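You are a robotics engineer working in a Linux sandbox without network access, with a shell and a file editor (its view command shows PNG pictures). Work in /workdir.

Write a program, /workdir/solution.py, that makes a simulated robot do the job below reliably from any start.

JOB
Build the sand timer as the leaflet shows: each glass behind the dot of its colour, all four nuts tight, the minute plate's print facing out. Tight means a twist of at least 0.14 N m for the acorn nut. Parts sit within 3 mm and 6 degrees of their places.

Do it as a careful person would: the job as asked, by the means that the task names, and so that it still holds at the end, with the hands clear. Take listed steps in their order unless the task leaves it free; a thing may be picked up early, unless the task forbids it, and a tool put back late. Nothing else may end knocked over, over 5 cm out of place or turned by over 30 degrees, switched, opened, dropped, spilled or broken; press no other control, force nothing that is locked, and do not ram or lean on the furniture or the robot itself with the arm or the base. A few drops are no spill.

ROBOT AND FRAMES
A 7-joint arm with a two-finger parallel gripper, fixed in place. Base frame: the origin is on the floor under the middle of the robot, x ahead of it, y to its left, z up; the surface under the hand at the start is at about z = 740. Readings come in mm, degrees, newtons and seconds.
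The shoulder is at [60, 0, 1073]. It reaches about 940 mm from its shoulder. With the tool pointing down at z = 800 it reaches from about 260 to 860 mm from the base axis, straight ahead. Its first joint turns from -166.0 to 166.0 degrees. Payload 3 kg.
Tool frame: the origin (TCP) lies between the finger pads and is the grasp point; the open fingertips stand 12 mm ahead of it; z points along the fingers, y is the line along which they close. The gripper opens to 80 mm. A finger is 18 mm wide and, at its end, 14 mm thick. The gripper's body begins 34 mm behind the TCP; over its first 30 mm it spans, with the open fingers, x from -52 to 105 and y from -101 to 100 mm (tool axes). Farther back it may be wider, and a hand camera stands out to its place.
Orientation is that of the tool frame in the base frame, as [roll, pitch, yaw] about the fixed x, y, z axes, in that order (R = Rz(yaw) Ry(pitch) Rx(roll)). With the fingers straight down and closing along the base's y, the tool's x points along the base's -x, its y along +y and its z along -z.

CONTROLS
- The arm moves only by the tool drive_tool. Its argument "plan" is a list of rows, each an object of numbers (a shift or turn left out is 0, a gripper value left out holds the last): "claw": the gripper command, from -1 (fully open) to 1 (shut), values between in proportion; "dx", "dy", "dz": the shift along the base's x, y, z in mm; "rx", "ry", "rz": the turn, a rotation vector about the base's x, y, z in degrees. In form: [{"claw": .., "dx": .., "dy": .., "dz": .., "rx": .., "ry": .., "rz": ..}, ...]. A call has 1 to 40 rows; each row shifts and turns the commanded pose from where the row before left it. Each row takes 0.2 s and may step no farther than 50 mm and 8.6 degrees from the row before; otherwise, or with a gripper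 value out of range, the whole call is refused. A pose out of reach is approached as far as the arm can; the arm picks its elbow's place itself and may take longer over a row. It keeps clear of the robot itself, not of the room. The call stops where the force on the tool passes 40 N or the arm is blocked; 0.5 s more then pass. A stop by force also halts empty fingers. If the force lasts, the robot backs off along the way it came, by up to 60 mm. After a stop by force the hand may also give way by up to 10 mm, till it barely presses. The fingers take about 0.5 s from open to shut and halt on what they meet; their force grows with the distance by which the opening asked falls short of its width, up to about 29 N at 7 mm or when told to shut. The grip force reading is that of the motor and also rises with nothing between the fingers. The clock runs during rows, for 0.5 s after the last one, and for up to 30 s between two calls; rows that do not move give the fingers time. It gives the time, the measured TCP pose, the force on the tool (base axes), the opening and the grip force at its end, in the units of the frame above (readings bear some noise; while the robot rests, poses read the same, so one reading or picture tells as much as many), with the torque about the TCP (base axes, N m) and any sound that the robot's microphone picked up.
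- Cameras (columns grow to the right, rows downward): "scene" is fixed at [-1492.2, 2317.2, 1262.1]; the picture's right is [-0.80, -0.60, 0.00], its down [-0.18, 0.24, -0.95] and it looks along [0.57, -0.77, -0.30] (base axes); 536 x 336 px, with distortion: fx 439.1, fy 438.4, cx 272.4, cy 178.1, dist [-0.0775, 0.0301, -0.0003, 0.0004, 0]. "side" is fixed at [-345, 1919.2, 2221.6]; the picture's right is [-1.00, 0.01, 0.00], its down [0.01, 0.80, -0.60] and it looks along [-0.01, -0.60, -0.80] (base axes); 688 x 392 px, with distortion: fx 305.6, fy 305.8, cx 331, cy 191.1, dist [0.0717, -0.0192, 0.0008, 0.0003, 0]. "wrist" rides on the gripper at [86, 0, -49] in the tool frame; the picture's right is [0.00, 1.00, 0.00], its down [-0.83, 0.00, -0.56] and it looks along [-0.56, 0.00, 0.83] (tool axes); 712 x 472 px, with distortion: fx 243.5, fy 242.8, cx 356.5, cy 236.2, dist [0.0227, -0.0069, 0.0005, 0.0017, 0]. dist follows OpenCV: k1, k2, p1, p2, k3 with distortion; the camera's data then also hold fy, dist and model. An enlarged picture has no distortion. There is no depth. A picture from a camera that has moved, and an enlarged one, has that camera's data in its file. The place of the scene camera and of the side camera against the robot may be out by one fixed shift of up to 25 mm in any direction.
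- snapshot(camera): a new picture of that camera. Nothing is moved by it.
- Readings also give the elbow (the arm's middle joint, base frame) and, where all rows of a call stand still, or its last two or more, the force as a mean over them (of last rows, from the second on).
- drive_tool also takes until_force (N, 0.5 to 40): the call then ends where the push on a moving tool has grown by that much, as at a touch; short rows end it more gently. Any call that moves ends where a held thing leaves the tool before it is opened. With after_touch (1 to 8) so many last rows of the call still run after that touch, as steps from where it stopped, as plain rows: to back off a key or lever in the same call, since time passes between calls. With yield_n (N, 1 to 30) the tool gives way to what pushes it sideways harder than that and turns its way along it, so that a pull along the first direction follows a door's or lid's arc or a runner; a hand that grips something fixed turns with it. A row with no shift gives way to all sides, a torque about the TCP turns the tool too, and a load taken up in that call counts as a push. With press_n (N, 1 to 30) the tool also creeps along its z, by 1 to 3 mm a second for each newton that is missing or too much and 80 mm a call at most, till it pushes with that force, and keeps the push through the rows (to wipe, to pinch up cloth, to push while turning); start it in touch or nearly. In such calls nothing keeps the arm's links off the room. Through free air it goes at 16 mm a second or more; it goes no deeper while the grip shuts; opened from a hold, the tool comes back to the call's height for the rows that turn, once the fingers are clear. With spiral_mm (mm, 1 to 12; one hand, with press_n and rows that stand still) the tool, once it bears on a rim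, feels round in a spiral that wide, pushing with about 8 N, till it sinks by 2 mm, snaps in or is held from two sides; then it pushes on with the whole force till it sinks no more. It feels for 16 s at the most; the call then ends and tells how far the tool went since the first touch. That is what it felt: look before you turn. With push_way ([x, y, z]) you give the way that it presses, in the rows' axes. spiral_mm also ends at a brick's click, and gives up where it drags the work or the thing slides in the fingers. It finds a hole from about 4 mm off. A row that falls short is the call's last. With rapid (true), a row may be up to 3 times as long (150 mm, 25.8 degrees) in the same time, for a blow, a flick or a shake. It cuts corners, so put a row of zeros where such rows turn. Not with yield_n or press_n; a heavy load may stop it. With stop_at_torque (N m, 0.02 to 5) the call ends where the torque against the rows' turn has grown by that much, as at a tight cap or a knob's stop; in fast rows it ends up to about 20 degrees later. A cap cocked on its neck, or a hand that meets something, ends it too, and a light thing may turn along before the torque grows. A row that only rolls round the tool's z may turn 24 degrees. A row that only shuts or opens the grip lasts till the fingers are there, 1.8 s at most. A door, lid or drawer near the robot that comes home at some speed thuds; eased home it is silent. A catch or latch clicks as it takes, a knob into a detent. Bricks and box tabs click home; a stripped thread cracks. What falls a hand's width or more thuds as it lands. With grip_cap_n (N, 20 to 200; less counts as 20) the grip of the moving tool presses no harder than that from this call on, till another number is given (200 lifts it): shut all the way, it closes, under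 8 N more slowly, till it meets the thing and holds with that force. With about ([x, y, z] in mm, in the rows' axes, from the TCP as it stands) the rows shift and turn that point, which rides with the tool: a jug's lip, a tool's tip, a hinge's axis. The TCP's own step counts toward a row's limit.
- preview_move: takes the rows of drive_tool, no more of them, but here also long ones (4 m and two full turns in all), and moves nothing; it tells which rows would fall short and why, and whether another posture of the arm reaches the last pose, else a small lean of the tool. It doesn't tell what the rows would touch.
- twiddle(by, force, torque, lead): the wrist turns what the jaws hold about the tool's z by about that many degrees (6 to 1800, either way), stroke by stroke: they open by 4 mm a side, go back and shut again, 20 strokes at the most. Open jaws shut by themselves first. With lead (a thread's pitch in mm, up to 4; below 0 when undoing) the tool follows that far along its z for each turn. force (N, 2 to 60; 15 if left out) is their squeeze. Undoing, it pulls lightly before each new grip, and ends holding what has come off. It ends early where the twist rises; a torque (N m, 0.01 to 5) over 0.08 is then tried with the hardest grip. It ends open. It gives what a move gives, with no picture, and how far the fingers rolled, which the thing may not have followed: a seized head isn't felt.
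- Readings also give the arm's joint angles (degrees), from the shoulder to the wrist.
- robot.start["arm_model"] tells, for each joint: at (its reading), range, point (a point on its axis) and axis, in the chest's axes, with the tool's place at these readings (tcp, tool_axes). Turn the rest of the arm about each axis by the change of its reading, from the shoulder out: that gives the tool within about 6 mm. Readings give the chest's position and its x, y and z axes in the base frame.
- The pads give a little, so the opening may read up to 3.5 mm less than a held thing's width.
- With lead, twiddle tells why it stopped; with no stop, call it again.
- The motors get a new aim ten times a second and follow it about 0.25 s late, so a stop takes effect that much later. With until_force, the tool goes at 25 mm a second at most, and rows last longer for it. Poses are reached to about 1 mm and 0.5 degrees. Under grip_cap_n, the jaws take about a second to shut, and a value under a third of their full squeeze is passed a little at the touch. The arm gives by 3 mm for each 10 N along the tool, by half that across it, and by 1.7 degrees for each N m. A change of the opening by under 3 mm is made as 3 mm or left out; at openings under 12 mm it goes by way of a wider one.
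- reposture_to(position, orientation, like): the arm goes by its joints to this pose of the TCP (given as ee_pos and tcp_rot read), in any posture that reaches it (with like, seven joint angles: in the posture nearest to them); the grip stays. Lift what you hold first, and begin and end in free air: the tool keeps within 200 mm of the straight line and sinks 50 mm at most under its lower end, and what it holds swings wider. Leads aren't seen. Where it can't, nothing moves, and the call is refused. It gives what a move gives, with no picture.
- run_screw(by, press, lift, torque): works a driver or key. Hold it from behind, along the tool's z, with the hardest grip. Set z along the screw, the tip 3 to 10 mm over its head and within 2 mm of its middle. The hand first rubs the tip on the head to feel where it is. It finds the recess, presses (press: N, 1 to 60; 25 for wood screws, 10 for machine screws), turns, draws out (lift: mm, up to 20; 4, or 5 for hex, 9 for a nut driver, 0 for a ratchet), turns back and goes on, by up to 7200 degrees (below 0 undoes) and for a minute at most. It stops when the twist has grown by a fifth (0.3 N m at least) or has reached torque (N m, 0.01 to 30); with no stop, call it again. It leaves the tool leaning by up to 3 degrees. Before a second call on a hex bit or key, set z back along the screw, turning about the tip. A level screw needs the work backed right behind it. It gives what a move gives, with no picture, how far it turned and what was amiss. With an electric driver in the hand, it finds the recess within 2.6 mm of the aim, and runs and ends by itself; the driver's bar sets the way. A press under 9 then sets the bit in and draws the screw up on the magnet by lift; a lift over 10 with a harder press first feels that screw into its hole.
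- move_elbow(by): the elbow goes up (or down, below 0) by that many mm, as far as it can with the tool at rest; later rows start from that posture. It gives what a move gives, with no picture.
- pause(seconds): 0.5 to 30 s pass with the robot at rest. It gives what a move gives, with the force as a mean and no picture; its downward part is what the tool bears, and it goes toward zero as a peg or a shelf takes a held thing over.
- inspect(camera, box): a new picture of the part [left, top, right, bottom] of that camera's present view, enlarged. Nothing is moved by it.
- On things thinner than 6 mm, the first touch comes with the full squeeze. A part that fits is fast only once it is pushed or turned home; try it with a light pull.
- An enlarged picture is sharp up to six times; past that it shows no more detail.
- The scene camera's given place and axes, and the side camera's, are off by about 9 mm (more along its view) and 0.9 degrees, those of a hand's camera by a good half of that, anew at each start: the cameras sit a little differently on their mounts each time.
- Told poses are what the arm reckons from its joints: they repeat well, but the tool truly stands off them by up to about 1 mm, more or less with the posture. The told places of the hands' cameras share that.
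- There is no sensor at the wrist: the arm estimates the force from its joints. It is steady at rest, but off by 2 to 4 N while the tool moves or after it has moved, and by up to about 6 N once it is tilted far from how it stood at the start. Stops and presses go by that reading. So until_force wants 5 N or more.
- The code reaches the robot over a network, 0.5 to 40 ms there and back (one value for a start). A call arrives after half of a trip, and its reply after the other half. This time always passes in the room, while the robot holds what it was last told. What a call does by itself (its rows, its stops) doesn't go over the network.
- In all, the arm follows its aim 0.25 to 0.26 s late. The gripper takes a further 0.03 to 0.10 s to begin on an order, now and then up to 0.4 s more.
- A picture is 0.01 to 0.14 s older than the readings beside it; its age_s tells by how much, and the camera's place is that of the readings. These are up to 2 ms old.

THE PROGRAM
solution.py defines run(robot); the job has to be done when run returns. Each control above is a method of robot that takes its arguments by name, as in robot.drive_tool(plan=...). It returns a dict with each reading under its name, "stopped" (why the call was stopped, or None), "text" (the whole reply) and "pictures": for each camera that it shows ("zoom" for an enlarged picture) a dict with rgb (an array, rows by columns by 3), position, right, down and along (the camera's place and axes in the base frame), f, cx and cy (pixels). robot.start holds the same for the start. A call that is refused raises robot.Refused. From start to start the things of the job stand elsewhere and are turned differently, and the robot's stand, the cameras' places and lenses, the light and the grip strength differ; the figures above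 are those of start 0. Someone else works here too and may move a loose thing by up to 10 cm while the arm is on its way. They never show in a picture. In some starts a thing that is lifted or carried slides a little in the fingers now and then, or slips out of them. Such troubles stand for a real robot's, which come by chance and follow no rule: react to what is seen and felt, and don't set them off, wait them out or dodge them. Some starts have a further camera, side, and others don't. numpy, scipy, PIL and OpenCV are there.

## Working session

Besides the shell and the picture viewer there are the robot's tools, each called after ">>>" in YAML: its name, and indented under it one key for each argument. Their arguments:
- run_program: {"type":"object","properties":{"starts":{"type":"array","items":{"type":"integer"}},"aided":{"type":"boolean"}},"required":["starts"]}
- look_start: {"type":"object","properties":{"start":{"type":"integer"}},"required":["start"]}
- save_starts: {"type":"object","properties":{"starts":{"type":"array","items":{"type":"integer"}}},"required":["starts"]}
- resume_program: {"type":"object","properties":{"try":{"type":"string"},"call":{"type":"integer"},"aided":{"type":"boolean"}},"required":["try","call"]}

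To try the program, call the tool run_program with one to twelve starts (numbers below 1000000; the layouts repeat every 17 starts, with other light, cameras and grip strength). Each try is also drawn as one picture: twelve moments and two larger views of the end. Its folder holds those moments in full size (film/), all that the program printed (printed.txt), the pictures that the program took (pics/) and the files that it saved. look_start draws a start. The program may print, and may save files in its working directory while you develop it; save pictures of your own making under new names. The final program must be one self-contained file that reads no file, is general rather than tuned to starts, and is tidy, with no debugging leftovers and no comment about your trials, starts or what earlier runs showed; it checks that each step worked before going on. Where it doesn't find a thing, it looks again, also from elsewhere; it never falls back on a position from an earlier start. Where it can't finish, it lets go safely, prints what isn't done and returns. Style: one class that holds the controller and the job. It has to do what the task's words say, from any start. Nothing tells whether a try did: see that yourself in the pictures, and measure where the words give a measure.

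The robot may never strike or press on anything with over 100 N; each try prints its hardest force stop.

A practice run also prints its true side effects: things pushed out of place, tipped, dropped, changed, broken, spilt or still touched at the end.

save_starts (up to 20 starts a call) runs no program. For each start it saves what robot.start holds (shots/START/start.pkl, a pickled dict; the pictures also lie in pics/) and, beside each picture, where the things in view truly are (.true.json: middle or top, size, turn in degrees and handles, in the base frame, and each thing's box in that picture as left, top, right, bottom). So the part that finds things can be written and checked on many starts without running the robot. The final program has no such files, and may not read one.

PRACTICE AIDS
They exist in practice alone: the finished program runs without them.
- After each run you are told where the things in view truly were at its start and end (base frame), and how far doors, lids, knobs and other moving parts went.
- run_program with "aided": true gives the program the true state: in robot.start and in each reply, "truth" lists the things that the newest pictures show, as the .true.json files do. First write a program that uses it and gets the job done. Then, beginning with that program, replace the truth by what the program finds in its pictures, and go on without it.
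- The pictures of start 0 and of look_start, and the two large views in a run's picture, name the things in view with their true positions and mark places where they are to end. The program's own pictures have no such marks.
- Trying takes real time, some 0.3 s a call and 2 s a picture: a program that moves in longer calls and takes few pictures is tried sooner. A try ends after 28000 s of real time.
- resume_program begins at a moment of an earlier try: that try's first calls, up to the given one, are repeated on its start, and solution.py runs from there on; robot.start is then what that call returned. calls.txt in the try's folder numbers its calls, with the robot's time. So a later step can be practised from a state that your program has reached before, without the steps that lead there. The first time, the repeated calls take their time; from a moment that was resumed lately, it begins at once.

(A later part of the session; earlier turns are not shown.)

>>> run_program:
  starts: [137,139,140,144,145,146,147,154,156,157,161,162]
  aided: true

```text
start 137: the program ran to its end; ended at 671 s after 529 calls; force stops 0; side effects: none; picture: runs/033_start137/film.png
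truly, at the start (base frame, mm): timer base middle [646.0, 38.0, 808.0], turned -99.0 degrees; cork seat middle [446.0, 65.0, 750.0], turned -165.0 degrees; blue sand glass middle [686.0, 285.0, 793.0], turned 75.0 degrees; steel cap middle [534.0, 192.0, 753.0], turned -13.0 degrees; cork seat middle [458.0, 446.0, 750.0], turned 51.0 degrees; yellow sand glass middle [668.0, 217.0, 793.0], turned 75.0 degrees; steel cap middle [698.0, 462.0, 753.0], turned -86.0 degrees; cork seat middle [500.0, 258.0, 750.0], turned -62.0 degrees; red sand glass middle [705.0, 353.0, 793.0], turned 75.0 degrees; steel cap middle [826.0, 343.0, 753.0], turned -173.0 degrees; spindle middle [747.0, -236.0, 796.0], turned 87.0 degrees; spindle middle [744.0, -296.0, 796.0], turned 87.0 degrees; spindle middle [740.0, -356.0, 796.0], turned 87.0 degrees; spindle middle [737.0, -416.0, 796.0], turned 87.0 degrees; timer top middle [650.0, -353.0, 764.0], turned 90.0 degrees; minute plate middle [763.0, 72.0, 761.0], turned -86.0 degrees
truly, at the end (base frame, mm): timer base middle [646.0, 38.0, 808.0], turned -99.0 degrees; cork seat middle [446.0, 65.0, 750.0], turned -165.0 degrees; blue sand glass middle [686.0, 285.0, 793.0], turned 75.0 degrees; steel cap middle [534.0, 192.0, 753.0], turned -13.0 degrees; cork seat middle [458.0, 446.0, 750.0], turned 51.0 degrees; yellow sand glass middle [668.0, 217.0, 793.0], turned 75.0 degrees; steel cap middle [698.0, 462.0, 753.0], turned -86.0 degrees; cork seat middle [500.0, 258.0, 750.0], turned -62.0 degrees; red sand glass middle [705.0, 353.0, 793.0], turned 75.0 degrees; steel cap middle [826.0, 343.0, 753.0], turned -173.0 degrees; spindle middle [698.0, 111.0, 810.0], turned 109.0 degrees; spindle middle [619.0, -39.0,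 810.0], turned 110.0 degrees; spindle middle [674.0, -47.0, 810.0], turned 110.0 degrees; spindle middle [642.0, 119.0, 810.0], turned 116.0 degrees; timer top middle [658.0, 36.0, 864.0], turned 82.0 degrees; minute plate middle [663.0, 84.0, 872.0], turned -92.0 degrees
Trouble: the plate has slipped out of the fingers
Trouble: no plate was found
Trouble: no plate was found
Trouble: there is no way to fit a plate
Trouble: no plate was found
done 18/19 sim 671 real 1515 cpu 270

start 139: the program ran to its end; ended at 638 s after 451 calls; force stops 0; side effects: none; picture: runs/033_start139/film.png
truly, at the start (base frame, mm): timer base middle [519.0, 35.0, 808.0], turned -15.0 degrees; cork seat middle [634.0, 387.0, 750.0], turned 111.0 degrees; blue sand glass middle [752.0, 327.0, 793.0], turned 88.0 degrees; steel cap middle [567.0, 282.0, 753.0], turned 61.0 degrees; cork seat middle [442.0, 184.0, 750.0], turned 61.0 degrees; yellow sand glass middle [750.0, 257.0, 793.0], turned 88.0 degrees; steel cap middle [507.0, 404.0, 753.0], turned 117.0 degrees; cork seat middle [512.0, 263.0, 750.0], turned 122.0 degrees; red sand glass middle [754.0, 397.0, 793.0], turned 88.0 degrees; steel cap middle [628.0, 194.0, 753.0], turned -142.0 degrees; spindle middle [791.0, -101.0, 796.0], turned 90.0 degrees; spindle middle [791.0, -161.0, 796.0], turned 90.0 degrees; spindle middle [790.0, -221.0, 796.0], turned 90.0 degrees; spindle middle [790.0, -281.0, 796.0], turned 90.0 degrees; timer top middle [713.0, -191.0, 764.0], turned -90.0 degrees; minute plate middle [759.0, 82.0, 761.0], turned -103.0 degrees
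truly, at the end (base frame, mm): timer base middle [519.0, 35.0, 808.0], turned -15.0 degrees; cork seat middle [634.0, 387.0, 750.0], turned 111.0 degrees; blue sand glass middle [752.0, 327.0, 793.0], turned 88.0 degrees; steel cap middle [567.0, 282.0, 753.0], turned 61.0 degrees; cork seat middle [442.0, 184.0, 750.0], turned 61.0 degrees; yellow sand glass middle [750.0, 257.0, 793.0], turned 88.0 degrees; steel cap middle [507.0, 404.0, 753.0], turned 117.0 degrees; cork seat middle [512.0, 263.0, 750.0], turned 122.0 degrees; red sand glass middle [754.0, 397.0, 793.0], turned 88.0 degrees; steel cap middle [628.0, 194.0, 753.0], turned -142.0 degrees; spindle middle [606.0, 53.0, 810.0], turned 89.0 degrees; spindle middle [437.0, 41.0, 810.0], turned 129.0 degrees; spindle middle [592.0, -1.0, 810.0], turned 108.0 degrees; spindle middle [452.0, 95.0, 810.0], turned 125.0 degrees; timer top middle [522.0, 46.0, 864.0], turned 165.0 degrees; minute plate middle [506.0, -9.0, 770.0], turned -15.0 degrees
Trouble: the plate has slipped out of the fingers
Trouble: the fingers missed the plate
The sand timer is built.
done 19/19 sim 638 real 1398 cpu 179

start 140: the program ran to its end; ended at 1067 s after 804 calls; force stops 0; side effects: none; picture: runs/033_start140/film.png
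truly, at the start (base frame, mm): timer base middle [596.0, 95.0, 808.0], turned -90.0 degrees; cork seat middle [580.0, 275.0, 750.0], turned -3.0 degrees; blue sand glass middle [725.0, 270.0, 793.0], turned 99.0 degrees; steel cap middle [689.0, 461.0, 753.0], turned -18.0 degrees; cork seat middle [598.0, 514.0, 750.0], turned -179.0 degrees; yellow sand glass middle [735.0, 201.0, 793.0], turned 99.0 degrees; steel cap middle [611.0, 330.0, 753.0], turned -23.0 degrees; cork seat middle [471.0, 112.0, 750.0], turned -6.0 degrees; red sand glass middle [830.0, 436.0, 787.0], turned -12.0 degrees; steel cap middle [402.0, 216.0, 753.0], turned 45.0 degrees; spindle middle [758.0, -162.0, 796.0], turned 80.0 degrees; spindle middle [748.0, -221.0, 796.0], turned 80.0 degrees; spindle middle [738.0, -280.0, 796.0], turned 80.0 degrees; spindle middle [728.0, -339.0, 796.0], turned 80.0 degrees; timer top middle [639.0, -255.0, 764.0], turned 96.0 degrees; minute plate middle [742.0, 38.0, 761.0], turned -67.0 degrees
truly, at the end (base frame, mm): timer base middle [596.0, 95.0, 808.0], turned -90.0 degrees; cork seat middle [580.0, 275.0, 750.0], turned -3.0 degrees; blue sand glass middle [725.0, 270.0, 793.0], turned 99.0 degrees; steel cap middle [689.0, 461.0, 753.0], turned -18.0 degrees; cork seat middle [598.0, 514.0, 750.0], turned -179.0 degrees; yellow sand glass middle [735.0, 201.0, 793.0], turned 99.0 degrees; steel cap middle [611.0, 330.0, 753.0], turned -23.0 degrees; cork seat middle [471.0, 112.0, 750.0], turned -6.0 degrees; red sand glass middle [830.0, 436.0, 787.0], turned -12.0 degrees; spindle middle [580.0, 175.0, 810.0], turned 110.0 degrees; spindle middle [636.0, 15.0, 810.0], turned 100.0 degrees; spindle middle [581.0, 15.0, 810.0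], turned 111.0 degrees; spindle middle [636.0, 175.0, 810.0], turned 122.0 degrees; timer top middle [609.0, 96.0, 864.0], turned 90.0 degrees; minute plate middle [681.0, 25.0, 741.0], turned -101.0 degrees; acorn nut middle [565.0, -81.0, 754.0], turned 62.0 degrees
Trouble: the plate has slipped out of the fingers
Trouble: there is no way to fit a plate
Trouble: there is no way to fit a plate
Trouble: there is no way to fit a plate
Trouble: there is no way to fit a plate
done 18/19 sim 1067 real 2040 cpu 458

start 144: the program ran to its end; ended at 434 s after 306 calls; force stops 0; side effects: none; picture: runs/033_start144/film.png
truly, at the start (base frame, mm): timer base middle [605.0, 2.0, 808.0], turned -81.0 degrees; cork seat middle [613.0, 169.0, 750.0], turned 146.0 degrees; blue sand glass middle [783.0, 324.0, 793.0], turned 89.0 degrees; steel cap middle [496.0, 342.0, 753.0], turned -21.0 degrees; cork seat middle [759.0, 51.0, 750.0], turned -26.0 degrees; yellow sand glass middle [783.0, 254.0, 793.0], turned 89.0 degrees; steel cap middle [399.0, 317.0, 753.0], turned 25.0 degrees; cork seat middle [452.0, -68.0, 750.0], turned 112.0 degrees; red sand glass middle [600.0, 486.0, 787.0], turned -178.0 degrees; steel cap middle [710.0, 162.0, 753.0], turned -126.0 degrees; spindle middle [719.0, -222.0, 796.0], turned 108.0 degrees; spindle middle [737.0, -279.0, 796.0], turned 108.0 degrees; spindle middle [756.0, -336.0, 796.0], turned 108.0 degrees; spindle middle [775.0, -393.0, 796.0], turned 108.0 degrees; timer top middle [702.0, -418.0, 760.0], turned -72.0 degrees; minute plate middle [747.0, -60.0, 761.0], turned -86.0 degrees
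truly, at the end (base frame, mm): timer base middle [605.0, 2.0, 808.0], turned -81.0 degrees; cork seat middle [613.0, 169.0, 750.0], turned 146.0 degrees; blue sand glass middle [783.0, 324.0, 793.0], turned 89.0 degrees; steel cap middle [496.0, 342.0, 753.0], turned -21.0 degrees; cork seat middle [759.0, 51.0, 750.0], turned -26.0 degrees; yellow sand glass middle [783.0, 254.0, 793.0], turned 89.0 degrees; steel cap middle [399.0, 317.0, 753.0], turned 25.0 degrees; cork seat middle [452.0, -68.0, 750.0], turned 112.0 degrees; red sand glass middle [600.0, 486.0, 787.0], turned -178.0 degrees; spindle middle [603.0, -80.0, 810.0], turned 114.0 degrees; spindle middle [657.0, -70.0, 810.0], turned 127.0 degrees; spindle middle [576.0, 78.0, 810.0], turned 110.0 degrees; spindle middle [632.0, 87.0, 810.0], turned 147.0 degrees; timer top middle [617.0, 4.0, 864.0], turned -81.0 degrees; minute plate middle [561.0, -5.0, 770.0], turned -81.0 degrees; acorn nut middle [504.0, -208.0, 754.0], turned 84.0 degrees
Trouble: the plate has slipped out of the fingers
The sand timer is built.
done 19/19 sim 434 real 945 cpu 94

start 145: the program ran to its end; ended at 599 s after 476 calls; force stops 0; side effects: none; picture: runs/033_start145/film.png
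truly, at the start (base frame, mm): timer base middle [656.0, -17.0, 808.0], turned -95.0 degrees; cork seat middle [603.0, 155.0, 750.0], turned -39.0 degrees; blue sand glass middle [731.0, 256.0, 793.0], turned 125.0 degrees; steel cap middle [440.0, 118.0, 753.0], turned 158.0 degrees; cork seat middle [518.0, 230.0, 750.0], turned -119.0 degrees; yellow sand glass middle [771.0, 198.0, 793.0], turned 125.0 degrees; steel cap middle [504.0, 129.0, 753.0], turned 45.0 degrees; cork seat middle [523.0, -18.0, 750.0], turned -31.0 degrees; red sand glass middle [691.0, 314.0, 793.0], turned 125.0 degrees; steel cap middle [479.0, 282.0, 753.0], turned -9.0 degrees; spindle middle [751.0, -224.0, 796.0], turned 95.0 degrees; spindle middle [756.0, -283.0, 796.0], turned 95.0 degrees; spindle middle [761.0, -343.0, 796.0], turned 95.0 degrees; spindle middle [766.0, -403.0, 796.0], turned 95.0 degrees; timer top middle [681.0, -320.0, 764.0], turned -85.0 degrees; minute plate middle [764.0, -69.0, 761.0], turned -96.0 degrees
truly, at the end (base frame, mm): timer base middle [656.0, -17.0, 808.0], turned -95.0 degrees; cork seat middle [603.0, 155.0, 750.0], turned -39.0 degrees; blue sand glass middle [731.0, 256.0, 793.0], turned 125.0 degrees; steel cap middle [440.0, 118.0, 753.0], turned 158.0 degrees; cork seat middle [518.0, 230.0, 750.0], turned -119.0 degrees; yellow sand glass middle [771.0, 198.0, 793.0], turned 125.0 degrees; steel cap middle [504.0, 129.0, 753.0], turned 45.0 degrees; cork seat middle [523.0, -18.0, 750.0], turned -31.0 degrees; red sand glass middle [691.0, 314.0, 793.0], turned 125.0 degrees; steel cap middle [479.0, 282.0, 753.0], turned -9.0 degrees; spindle middle [689.0, -100.0, 810.0], turned 118.0 degrees; spindle middle [634.0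, -95.0, 810.0], turned 109.0 degrees; spindle middle [646.0, 64.0, 810.0], turned 128.0 degrees; spindle middle [702.0, 60.0, 810.0], turned 121.0 degrees; timer top middle [669.0, -18.0, 864.0], turned -95.0 degrees; minute plate middle [726.0, -63.0, 741.0], turned -96.0 degrees
Trouble: the plate has slipped out of the fingers
Trouble: no plate was found
Trouble: no plate was found
Trouble: no plate was found
Trouble: no plate was found
done 18/19 sim 599 real 1339 cpu 217

start 146: the program ran to its end; ended at 583 s after 393 calls; force stops 0; side effects: none; picture: runs/033_start146/film.png
truly, at the start (base frame, mm): timer base middle [648.0, -29.0, 808.0], turned -86.0 degrees; cork seat middle [742.0, 196.0, 750.0], turned -117.0 degrees; blue sand glass middle [670.0, 300.0, 793.0], turned 91.0 degrees; steel cap middle [679.0, 135.0, 753.0], turned -62.0 degrees; cork seat middle [452.0, 240.0, 750.0], turned -81.0 degrees; yellow sand glass middle [671.0, 230.0, 793.0], turned 91.0 degrees; steel cap middle [579.0, 274.0, 753.0], turned 143.0 degrees; cork seat middle [545.0, 403.0, 750.0], turned -3.0 degrees; red sand glass middle [810.0, 334.0, 787.0], turned -115.0 degrees; steel cap middle [511.0, -50.0, 753.0], turned 22.0 degrees; spindle middle [774.0, -232.0, 796.0], turned 81.0 degrees; spindle middle [764.0, -291.0, 796.0], turned 81.0 degrees; spindle middle [755.0, -350.0, 796.0], turned 81.0 degrees; spindle middle [745.0, -409.0, 796.0], turned 81.0 degrees; timer top middle [465.0, -372.0, 746.0], turned -77.0 degrees; minute plate middle [757.0, 43.0, 761.0], turned -85.0 degrees
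truly, at the end (base frame, mm): timer base middle [648.0, -29.0, 808.0], turned -86.0 degrees; cork seat middle [742.0, 196.0, 750.0], turned -117.0 degrees; blue sand glass middle [670.0, 300.0, 793.0], turned 91.0 degrees; steel cap middle [679.0, 135.0, 753.0], turned -62.0 degrees; cork seat middle [452.0, 240.0, 750.0], turned -81.0 degrees; yellow sand glass middle [671.0, 230.0, 793.0], turned 91.0 degrees; steel cap middle [579.0, 274.0, 753.0], turned 143.0 degrees; cork seat middle [545.0, 403.0, 750.0], turned -3.0 degrees; red sand glass middle [810.0, 334.0, 787.0], turned -115.0 degrees; steel cap middle [511.0, -50.0, 753.0], turned 22.0 degrees; spindle middle [693.0, -106.0, 810.0], turned 85.0 degrees; spindle middle [637.0, -110.0, 810.0], turned 95.0 degrees; spindle middle [682.0, 53.0, 810.0], turned 105.0 degrees; spindle middle [626.0, 50.0, 810.0], turned 105.0 degrees; timer top middle [660.0, -28.0, 864.0], turned 94.0 degrees; minute plate middle [603.0, -33.0, 770.0], turned -86.0 degrees
Trouble: the plate has slipped out of the fingers
The sand timer is built.
done 19/19 sim 583 real 1311 cpu 154

start 147: the program ran to its end; ended at 427 s after 315 calls; force stops 0; side effects: none; picture: runs/033_start147/film.png
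truly, at the start (base frame, mm): timer base middle [429.0, 37.0, 808.0], turned -11.0 degrees; cork seat middle [589.0, 368.0, 750.0], turned 78.0 degrees; blue sand glass middle [700.0, 300.0, 793.0], turned 86.0 degrees; steel cap middle [458.0, 146.0, 753.0], turned 5.0 degrees; cork seat middle [715.0, 74.0, 750.0], turned 75.0 degrees; yellow sand glass middle [695.0, 231.0, 793.0], turned 86.0 degrees; steel cap middle [396.0, 147.0, 753.0], turned 68.0 degrees; cork seat middle [595.0, 120.0, 750.0], turned 92.0 degrees; red sand glass middle [705.0, 370.0, 793.0], turned 86.0 degrees; steel cap middle [878.0, 344.0, 753.0], turned 23.0 degrees; spindle middle [780.0, -151.0, 796.0], turned 86.0 degrees; spindle middle [776.0, -210.0, 796.0], turned 86.0 degrees; spindle middle [772.0, -270.0, 796.0], turned 86.0 degrees; spindle middle [768.0, -330.0, 796.0], turned 86.0 degrees; timer top middle [697.0, -235.0, 764.0], turned -94.0 degrees; minute plate middle [785.0, 101.0, 761.0], turned -89.0 degrees
truly, at the end (base frame, mm): timer base middle [429.0, 37.0, 808.0], turned -11.0 degrees; cork seat middle [589.0, 368.0, 750.0], turned 78.0 degrees; blue sand glass middle [700.0, 300.0, 793.0], turned 86.0 degrees; steel cap middle [458.0, 146.0, 753.0], turned 5.0 degrees; cork seat middle [715.0, 74.0, 750.0], turned 75.0 degrees; yellow sand glass middle [695.0, 231.0, 793.0], turned 86.0 degrees; steel cap middle [396.0, 147.0, 753.0], turned 68.0 degrees; cork seat middle [595.0, 120.0, 750.0], turned 92.0 degrees; red sand glass middle [705.0, 370.0, 793.0], turned 86.0 degrees; steel cap middle [878.0, 344.0, 753.0], turned 23.0 degrees; spindle middle [505.0, 7.0, 810.0], turned 106.0 degrees; spindle middle [515.0, 62.0, 810.0], turned 105.0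 degrees; spindle middle [359.0, 91.0, 810.0], turned -166.0 degrees; spindle middle [348.0, 36.0, 810.0], turned -8.0 degrees; timer top middle [432.0, 49.0, 864.0], turned 169.0 degrees; minute plate middle [420.0, -7.0, 770.0], turned -11.0 degrees
Trouble: the plate has slipped out of the fingers
The sand timer is built.
done 19/19 sim 427 real 959 cpu 87

start 154: the program ran to its end; ended at 730 s after 551 calls; force stops 0; side effects: none; picture: runs/033_start154/film.png
truly, at the start (base frame, mm): timer base middle [646.0, 38.0, 808.0], turned -99.0 degrees; cork seat middle [446.0, 65.0, 750.0], turned -165.0 degrees; blue sand glass middle [687.0, 285.0, 793.0], turned 75.0 degrees; steel cap middle [534.0, 192.0, 753.0], turned -13.0 degrees; cork seat middle [458.0, 445.0, 750.0], turned 51.0 degrees; yellow sand glass middle [668.0, 217.0, 793.0], turned 75.0 degrees; steel cap middle [698.0, 462.0, 753.0], turned -86.0 degrees; cork seat middle [501.0, 258.0, 750.0], turned -62.0 degrees; red sand glass middle [705.0, 352.0, 793.0], turned 75.0 degrees; steel cap middle [826.0, 343.0, 753.0], turned -173.0 degrees; spindle middle [747.0, -237.0, 796.0], turned 87.0 degrees; spindle middle [744.0, -297.0, 796.0], turned 87.0 degrees; spindle middle [740.0, -356.0, 796.0], turned 87.0 degrees; spindle middle [737.0, -416.0, 796.0], turned 87.0 degrees; timer top middle [650.0, -353.0, 764.0], turned 90.0 degrees; minute plate middle [763.0, 71.0, 761.0], turned -86.0 degrees
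truly, at the end (base frame, mm): timer base middle [646.0, 38.0, 808.0], turned -99.0 degrees; cork seat middle [446.0, 65.0, 750.0], turned -165.0 degrees; blue sand glass middle [687.0, 285.0, 793.0], turned 75.0 degrees; steel cap middle [534.0, 192.0, 753.0], turned -13.0 degrees; cork seat middle [458.0, 445.0, 750.0], turned 51.0 degrees; yellow sand glass middle [668.0, 217.0, 793.0], turned 75.0 degrees; steel cap middle [698.0, 462.0, 753.0], turned -86.0 degrees; cork seat middle [501.0, 258.0, 750.0], turned -62.0 degrees; red sand glass middle [705.0, 352.0, 793.0], turned 75.0 degrees; steel cap middle [826.0, 343.0, 753.0], turned -173.0 degrees; spindle middle [698.0, 111.0, 810.0], turned 109.0 degrees; spindle middle [618.0, -39.0, 810.0], turned 111.0 degrees; spindle middle [674.0, -47.0, 810.0], turned 111.0 degrees; spindle middle [643.0, 119.0, 810.0], turned 116.0 degrees; timer top middle [658.0, 36.0, 864.0], turned 81.0 degrees; minute plate middle [671.0, 85.0, 872.0], turned -92.0 degrees
Trouble: the plate has slipped out of the fingers
Trouble: there is no way to fit a plate
Trouble: no plate was found
Trouble: no plate was found
Trouble: the plate is not where it was
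done 18/19 sim 730 real 1540 cpu 279

start 156: the program ran to its end; ended at 434 s after 304 calls; force stops 0; side effects: none; picture: runs/033_start156/film.png
truly, at the start (base frame, mm): timer base middle [519.0, 35.0, 808.0], turned -15.0 degrees; cork seat middle [634.0, 387.0, 750.0], turned 111.0 degrees; blue sand glass middle [752.0, 327.0, 793.0], turned 88.0 degrees; steel cap middle [567.0, 282.0, 753.0], turned 61.0 degrees; cork seat middle [442.0, 184.0, 750.0], turned 61.0 degrees; yellow sand glass middle [750.0, 257.0, 793.0], turned 88.0 degrees; steel cap middle [507.0, 404.0, 753.0], turned 117.0 degrees; cork seat middle [512.0, 263.0, 750.0], turned 122.0 degrees; red sand glass middle [754.0, 397.0, 793.0], turned 88.0 degrees; steel cap middle [628.0, 194.0, 753.0], turned -142.0 degrees; spindle middle [791.0, -101.0, 796.0], turned 90.0 degrees; spindle middle [791.0, -161.0, 796.0], turned 90.0 degrees; spindle middle [790.0, -221.0, 796.0], turned 90.0 degrees; spindle middle [790.0, -281.0, 796.0], turned 90.0 degrees; timer top middle [713.0, -191.0, 764.0], turned -90.0 degrees; minute plate middle [759.0, 82.0, 761.0], turned -103.0 degrees
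truly, at the end (base frame, mm): timer base middle [519.0, 35.0, 808.0], turned -15.0 degrees; cork seat middle [634.0, 387.0, 750.0], turned 111.0 degrees; blue sand glass middle [752.0, 327.0, 793.0], turned 88.0 degrees; steel cap middle [567.0, 282.0, 753.0], turned 61.0 degrees; cork seat middle [442.0, 184.0, 750.0], turned 61.0 degrees; yellow sand glass middle [750.0, 257.0, 793.0], turned 88.0 degrees; steel cap middle [507.0, 404.0, 753.0], turned 117.0 degrees; cork seat middle [512.0, 263.0, 750.0], turned 122.0 degrees; red sand glass middle [754.0, 397.0, 793.0], turned 88.0 degrees; steel cap middle [628.0, 194.0, 753.0], turned -142.0 degrees; spindle middle [452.0, 95.0, 810.0], turned 101.0 degrees; spindle middle [437.0, 41.0, 810.0], turned 115.0 degrees; spindle middle [592.0, -2.0, 810.0], turned 118.0 degrees; spindle middle [606.0, 52.0, 810.0], turned 125.0 degrees; timer top middle [522.0, 47.0, 864.0], turned 165.0 degrees; minute plate middle [506.0, -8.0, 770.0], turned -15.0 degrees
Trouble: the plate has slipped out of the fingers
The sand timer is built.
done 19/19 sim 434 real 950 cpu 96

start 157: the program ran to its end; ended at 460 s after 368 calls; force stops 0; side effects: none; picture: runs/033_start157/film.png
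truly, at the start (base frame, mm): timer base middle [596.0, 95.0, 808.0], turned -90.0 degrees; cork seat middle [580.0, 275.0, 750.0], turned -3.0 degrees; blue sand glass middle [725.0, 271.0, 793.0], turned 99.0 degrees; steel cap middle [689.0, 461.0, 753.0], turned -18.0 degrees; cork seat middle [598.0, 514.0, 750.0], turned -179.0 degrees; yellow sand glass middle [735.0, 201.0, 793.0], turned 99.0 degrees; steel cap middle [610.0, 330.0, 753.0], turned -23.0 degrees; cork seat middle [471.0, 112.0, 750.0], turned -6.0 degrees; red sand glass middle [830.0, 437.0, 787.0], turned -12.0 degrees; steel cap middle [402.0, 216.0, 753.0], turned 45.0 degrees; spindle middle [758.0, -162.0, 796.0], turned 80.0 degrees; spindle middle [748.0, -221.0, 796.0], turned 80.0 degrees; spindle middle [738.0, -280.0, 796.0], turned 80.0 degrees; spindle middle [728.0, -339.0, 796.0], turned 80.0 degrees; timer top middle [639.0, -255.0, 764.0], turned 96.0 degrees; minute plate middle [742.0, 38.0, 761.0], turned -67.0 degrees
truly, at the end (base frame, mm): timer base middle [596.0, 95.0, 808.0], turned -90.0 degrees; blue sand glass middle [725.0, 271.0, 793.0], turned 99.0 degrees; cork seat middle [598.0, 514.0, 750.0], turned -179.0 degrees; yellow sand glass middle [735.0, 201.0, 793.0], turned 99.0 degrees; cork seat middle [471.0, 112.0, 750.0], turned -6.0 degrees; red sand glass middle [830.0, 437.0, 787.0], turned -12.0 degrees; spindle middle [636.0, 175.0, 810.0], turned 110.0 degrees; spindle middle [637.0, 15.0, 810.0], turned 100.0 degrees; spindle middle [581.0, 15.0, 810.0], turned 112.0 degrees; spindle middle [580.0, 175.0, 810.0], turned 131.0 degrees; timer top middle [609.0, 96.0, 864.0], turned 90.0 degrees; minute plate middle [556.0, 51.0, 777.0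], turned -89.0 degrees; acorn nut middle [565.0, -81.0, 754.0], turned 62.0 degrees; acorn nut middle [478.0, -211.0, 754.0], turned 116.0 degrees; acorn nut middle [551.0, -258.0, 754.0], turned 71.0 degrees; acorn nut middle [501.0, -480.0, 750.0], turned 56.0 degrees
Trouble: the spindle has slipped out of the fingers
Trouble: the plate has slipped out of the fingers
Trouble: there is no way to fit a plate
Trouble: there is no way to fit a plate
Trouble: there is no way to fit a plate
done 18/19 sim 460 real 1122 cpu 163

start 161: the program ran to its end; ended at 385 s after 289 calls; force stops 0; side effects: none; picture: runs/033_start161/film.png
truly, at the start (base frame, mm): timer base middle [605.0, 2.0, 808.0], turned -81.0 degrees; cork seat middle [613.0, 169.0, 750.0], turned 146.0 degrees; blue sand glass middle [783.0, 324.0, 793.0], turned 89.0 degrees; steel cap middle [496.0, 342.0, 753.0], turned -21.0 degrees; cork seat middle [759.0, 51.0, 750.0], turned -26.0 degrees; yellow sand glass middle [783.0, 254.0, 793.0], turned 89.0 degrees; steel cap middle [399.0, 317.0, 753.0], turned 25.0 degrees; cork seat middle [452.0, -68.0, 750.0], turned 112.0 degrees; red sand glass middle [600.0, 486.0, 787.0], turned -178.0 degrees; steel cap middle [710.0, 162.0, 753.0], turned -126.0 degrees; spindle middle [719.0, -222.0, 796.0], turned 108.0 degrees; spindle middle [737.0, -279.0, 796.0], turned 108.0 degrees; spindle middle [756.0, -336.0, 796.0], turned 108.0 degrees; spindle middle [775.0, -393.0, 796.0], turned 108.0 degrees; timer top middle [702.0, -418.0, 760.0], turned -72.0 degrees; minute plate middle [747.0, -60.0, 761.0], turned -86.0 degrees
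truly, at the end (base frame, mm): timer base middle [605.0, 2.0, 808.0], turned -81.0 degrees; cork seat middle [613.0, 169.0, 750.0], turned 146.0 degrees; blue sand glass middle [783.0, 324.0, 793.0], turned 89.0 degrees; steel cap middle [496.0, 342.0, 753.0], turned -21.0 degrees; cork seat middle [759.0, 51.0, 750.0], turned -26.0 degrees; yellow sand glass middle [783.0, 254.0, 793.0], turned 89.0 degrees; steel cap middle [399.0, 317.0, 753.0], turned 25.0 degrees; cork seat middle [452.0, -68.0, 750.0], turned 112.0 degrees; red sand glass middle [600.0, 486.0, 787.0], turned -178.0 degrees; spindle middle [603.0, -80.0, 810.0], turned 114.0 degrees; spindle middle [658.0, -70.0, 810.0], turned 127.0 degrees; spindle middle [577.0, 79.0, 810.0], turned 137.0 degrees; spindle middle [632.0, 88.0, 810.0], turned 136.0 degrees; timer top middle [618.0, 4.0, 864.0], turned -81.0 degrees; minute plate middle [561.0, -5.0, 770.0], turned -81.0 degrees; acorn nut middle [504.0, -208.0, 754.0], turned 84.0 degrees
Trouble: the plate has slipped out of the fingers
The sand timer is built.
done 19/19 sim 385 real 841 cpu 73

start 162: the program ran to its end; ended at 465 s after 373 calls; force stops 0; side effects: none; picture: runs/033_start162/film.png
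truly, at the start (base frame, mm): timer base middle [656.0, -17.0, 808.0], turned -95.0 degrees; cork seat middle [603.0, 155.0, 750.0], turned -39.0 degrees; blue sand glass middle [731.0, 256.0, 793.0], turned 125.0 degrees; steel cap middle [440.0, 118.0, 753.0], turned 158.0 degrees; cork seat middle [518.0, 230.0, 750.0], turned -119.0 degrees; yellow sand glass middle [771.0, 198.0, 793.0], turned 125.0 degrees; steel cap middle [504.0, 129.0, 753.0], turned 45.0 degrees; cork seat middle [523.0, -18.0, 750.0], turned -31.0 degrees; red sand glass middle [691.0, 314.0, 793.0], turned 125.0 degrees; steel cap middle [479.0, 282.0, 753.0], turned -9.0 degrees; spindle middle [751.0, -224.0, 796.0], turned 95.0 degrees; spindle middle [756.0, -283.0, 796.0], turned 95.0 degrees; spindle middle [761.0, -343.0, 796.0], turned 95.0 degrees; spindle middle [766.0, -403.0, 796.0], turned 95.0 degrees; timer top middle [681.0, -320.0, 764.0], turned -85.0 degrees; minute plate middle [764.0, -69.0, 761.0], turned -96.0 degrees
truly, at the end (base frame, mm): timer base middle [656.0, -17.0, 808.0], turned -95.0 degrees; cork seat middle [603.0, 155.0, 750.0], turned -39.0 degrees; blue sand glass middle [731.0, 256.0, 793.0], turned 125.0 degrees; steel cap middle [440.0, 118.0, 753.0], turned 158.0 degrees; cork seat middle [518.0, 230.0, 750.0], turned -119.0 degrees; yellow sand glass middle [771.0, 198.0, 793.0], turned 125.0 degrees; steel cap middle [504.0, 129.0, 753.0], turned 45.0 degrees; cork seat middle [523.0, -18.0, 750.0], turned -31.0 degrees; red sand glass middle [691.0, 314.0, 793.0], turned 125.0 degrees; spindle middle [690.0, -100.0, 810.0], turned 101.0 degrees; spindle middle [634.0, -96.0, 810.0], turned 109.0 degrees; spindle middle [647.0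, 64.0, 810.0], turned 129.0 degrees; spindle middle [702.0, 60.0, 810.0], turned 119.0 degrees; timer top middle [668.0, -17.0, 864.0], turned 85.0 degrees; minute plate middle [618.0, -58.0, 763.0], turned -108.0 degrees; acorn nut middle [512.0, -128.0, 754.0], turned 111.0 degrees
Trouble: the top has slipped out of the fingers
Trouble: the plate has slipped out of the fingers
Trouble: there is no way to fit a plate
Trouble: there is no way to fit a plate
Trouble: there is no way to fit a plate
done 18/19 sim 465 real 1223 cpu 183
```

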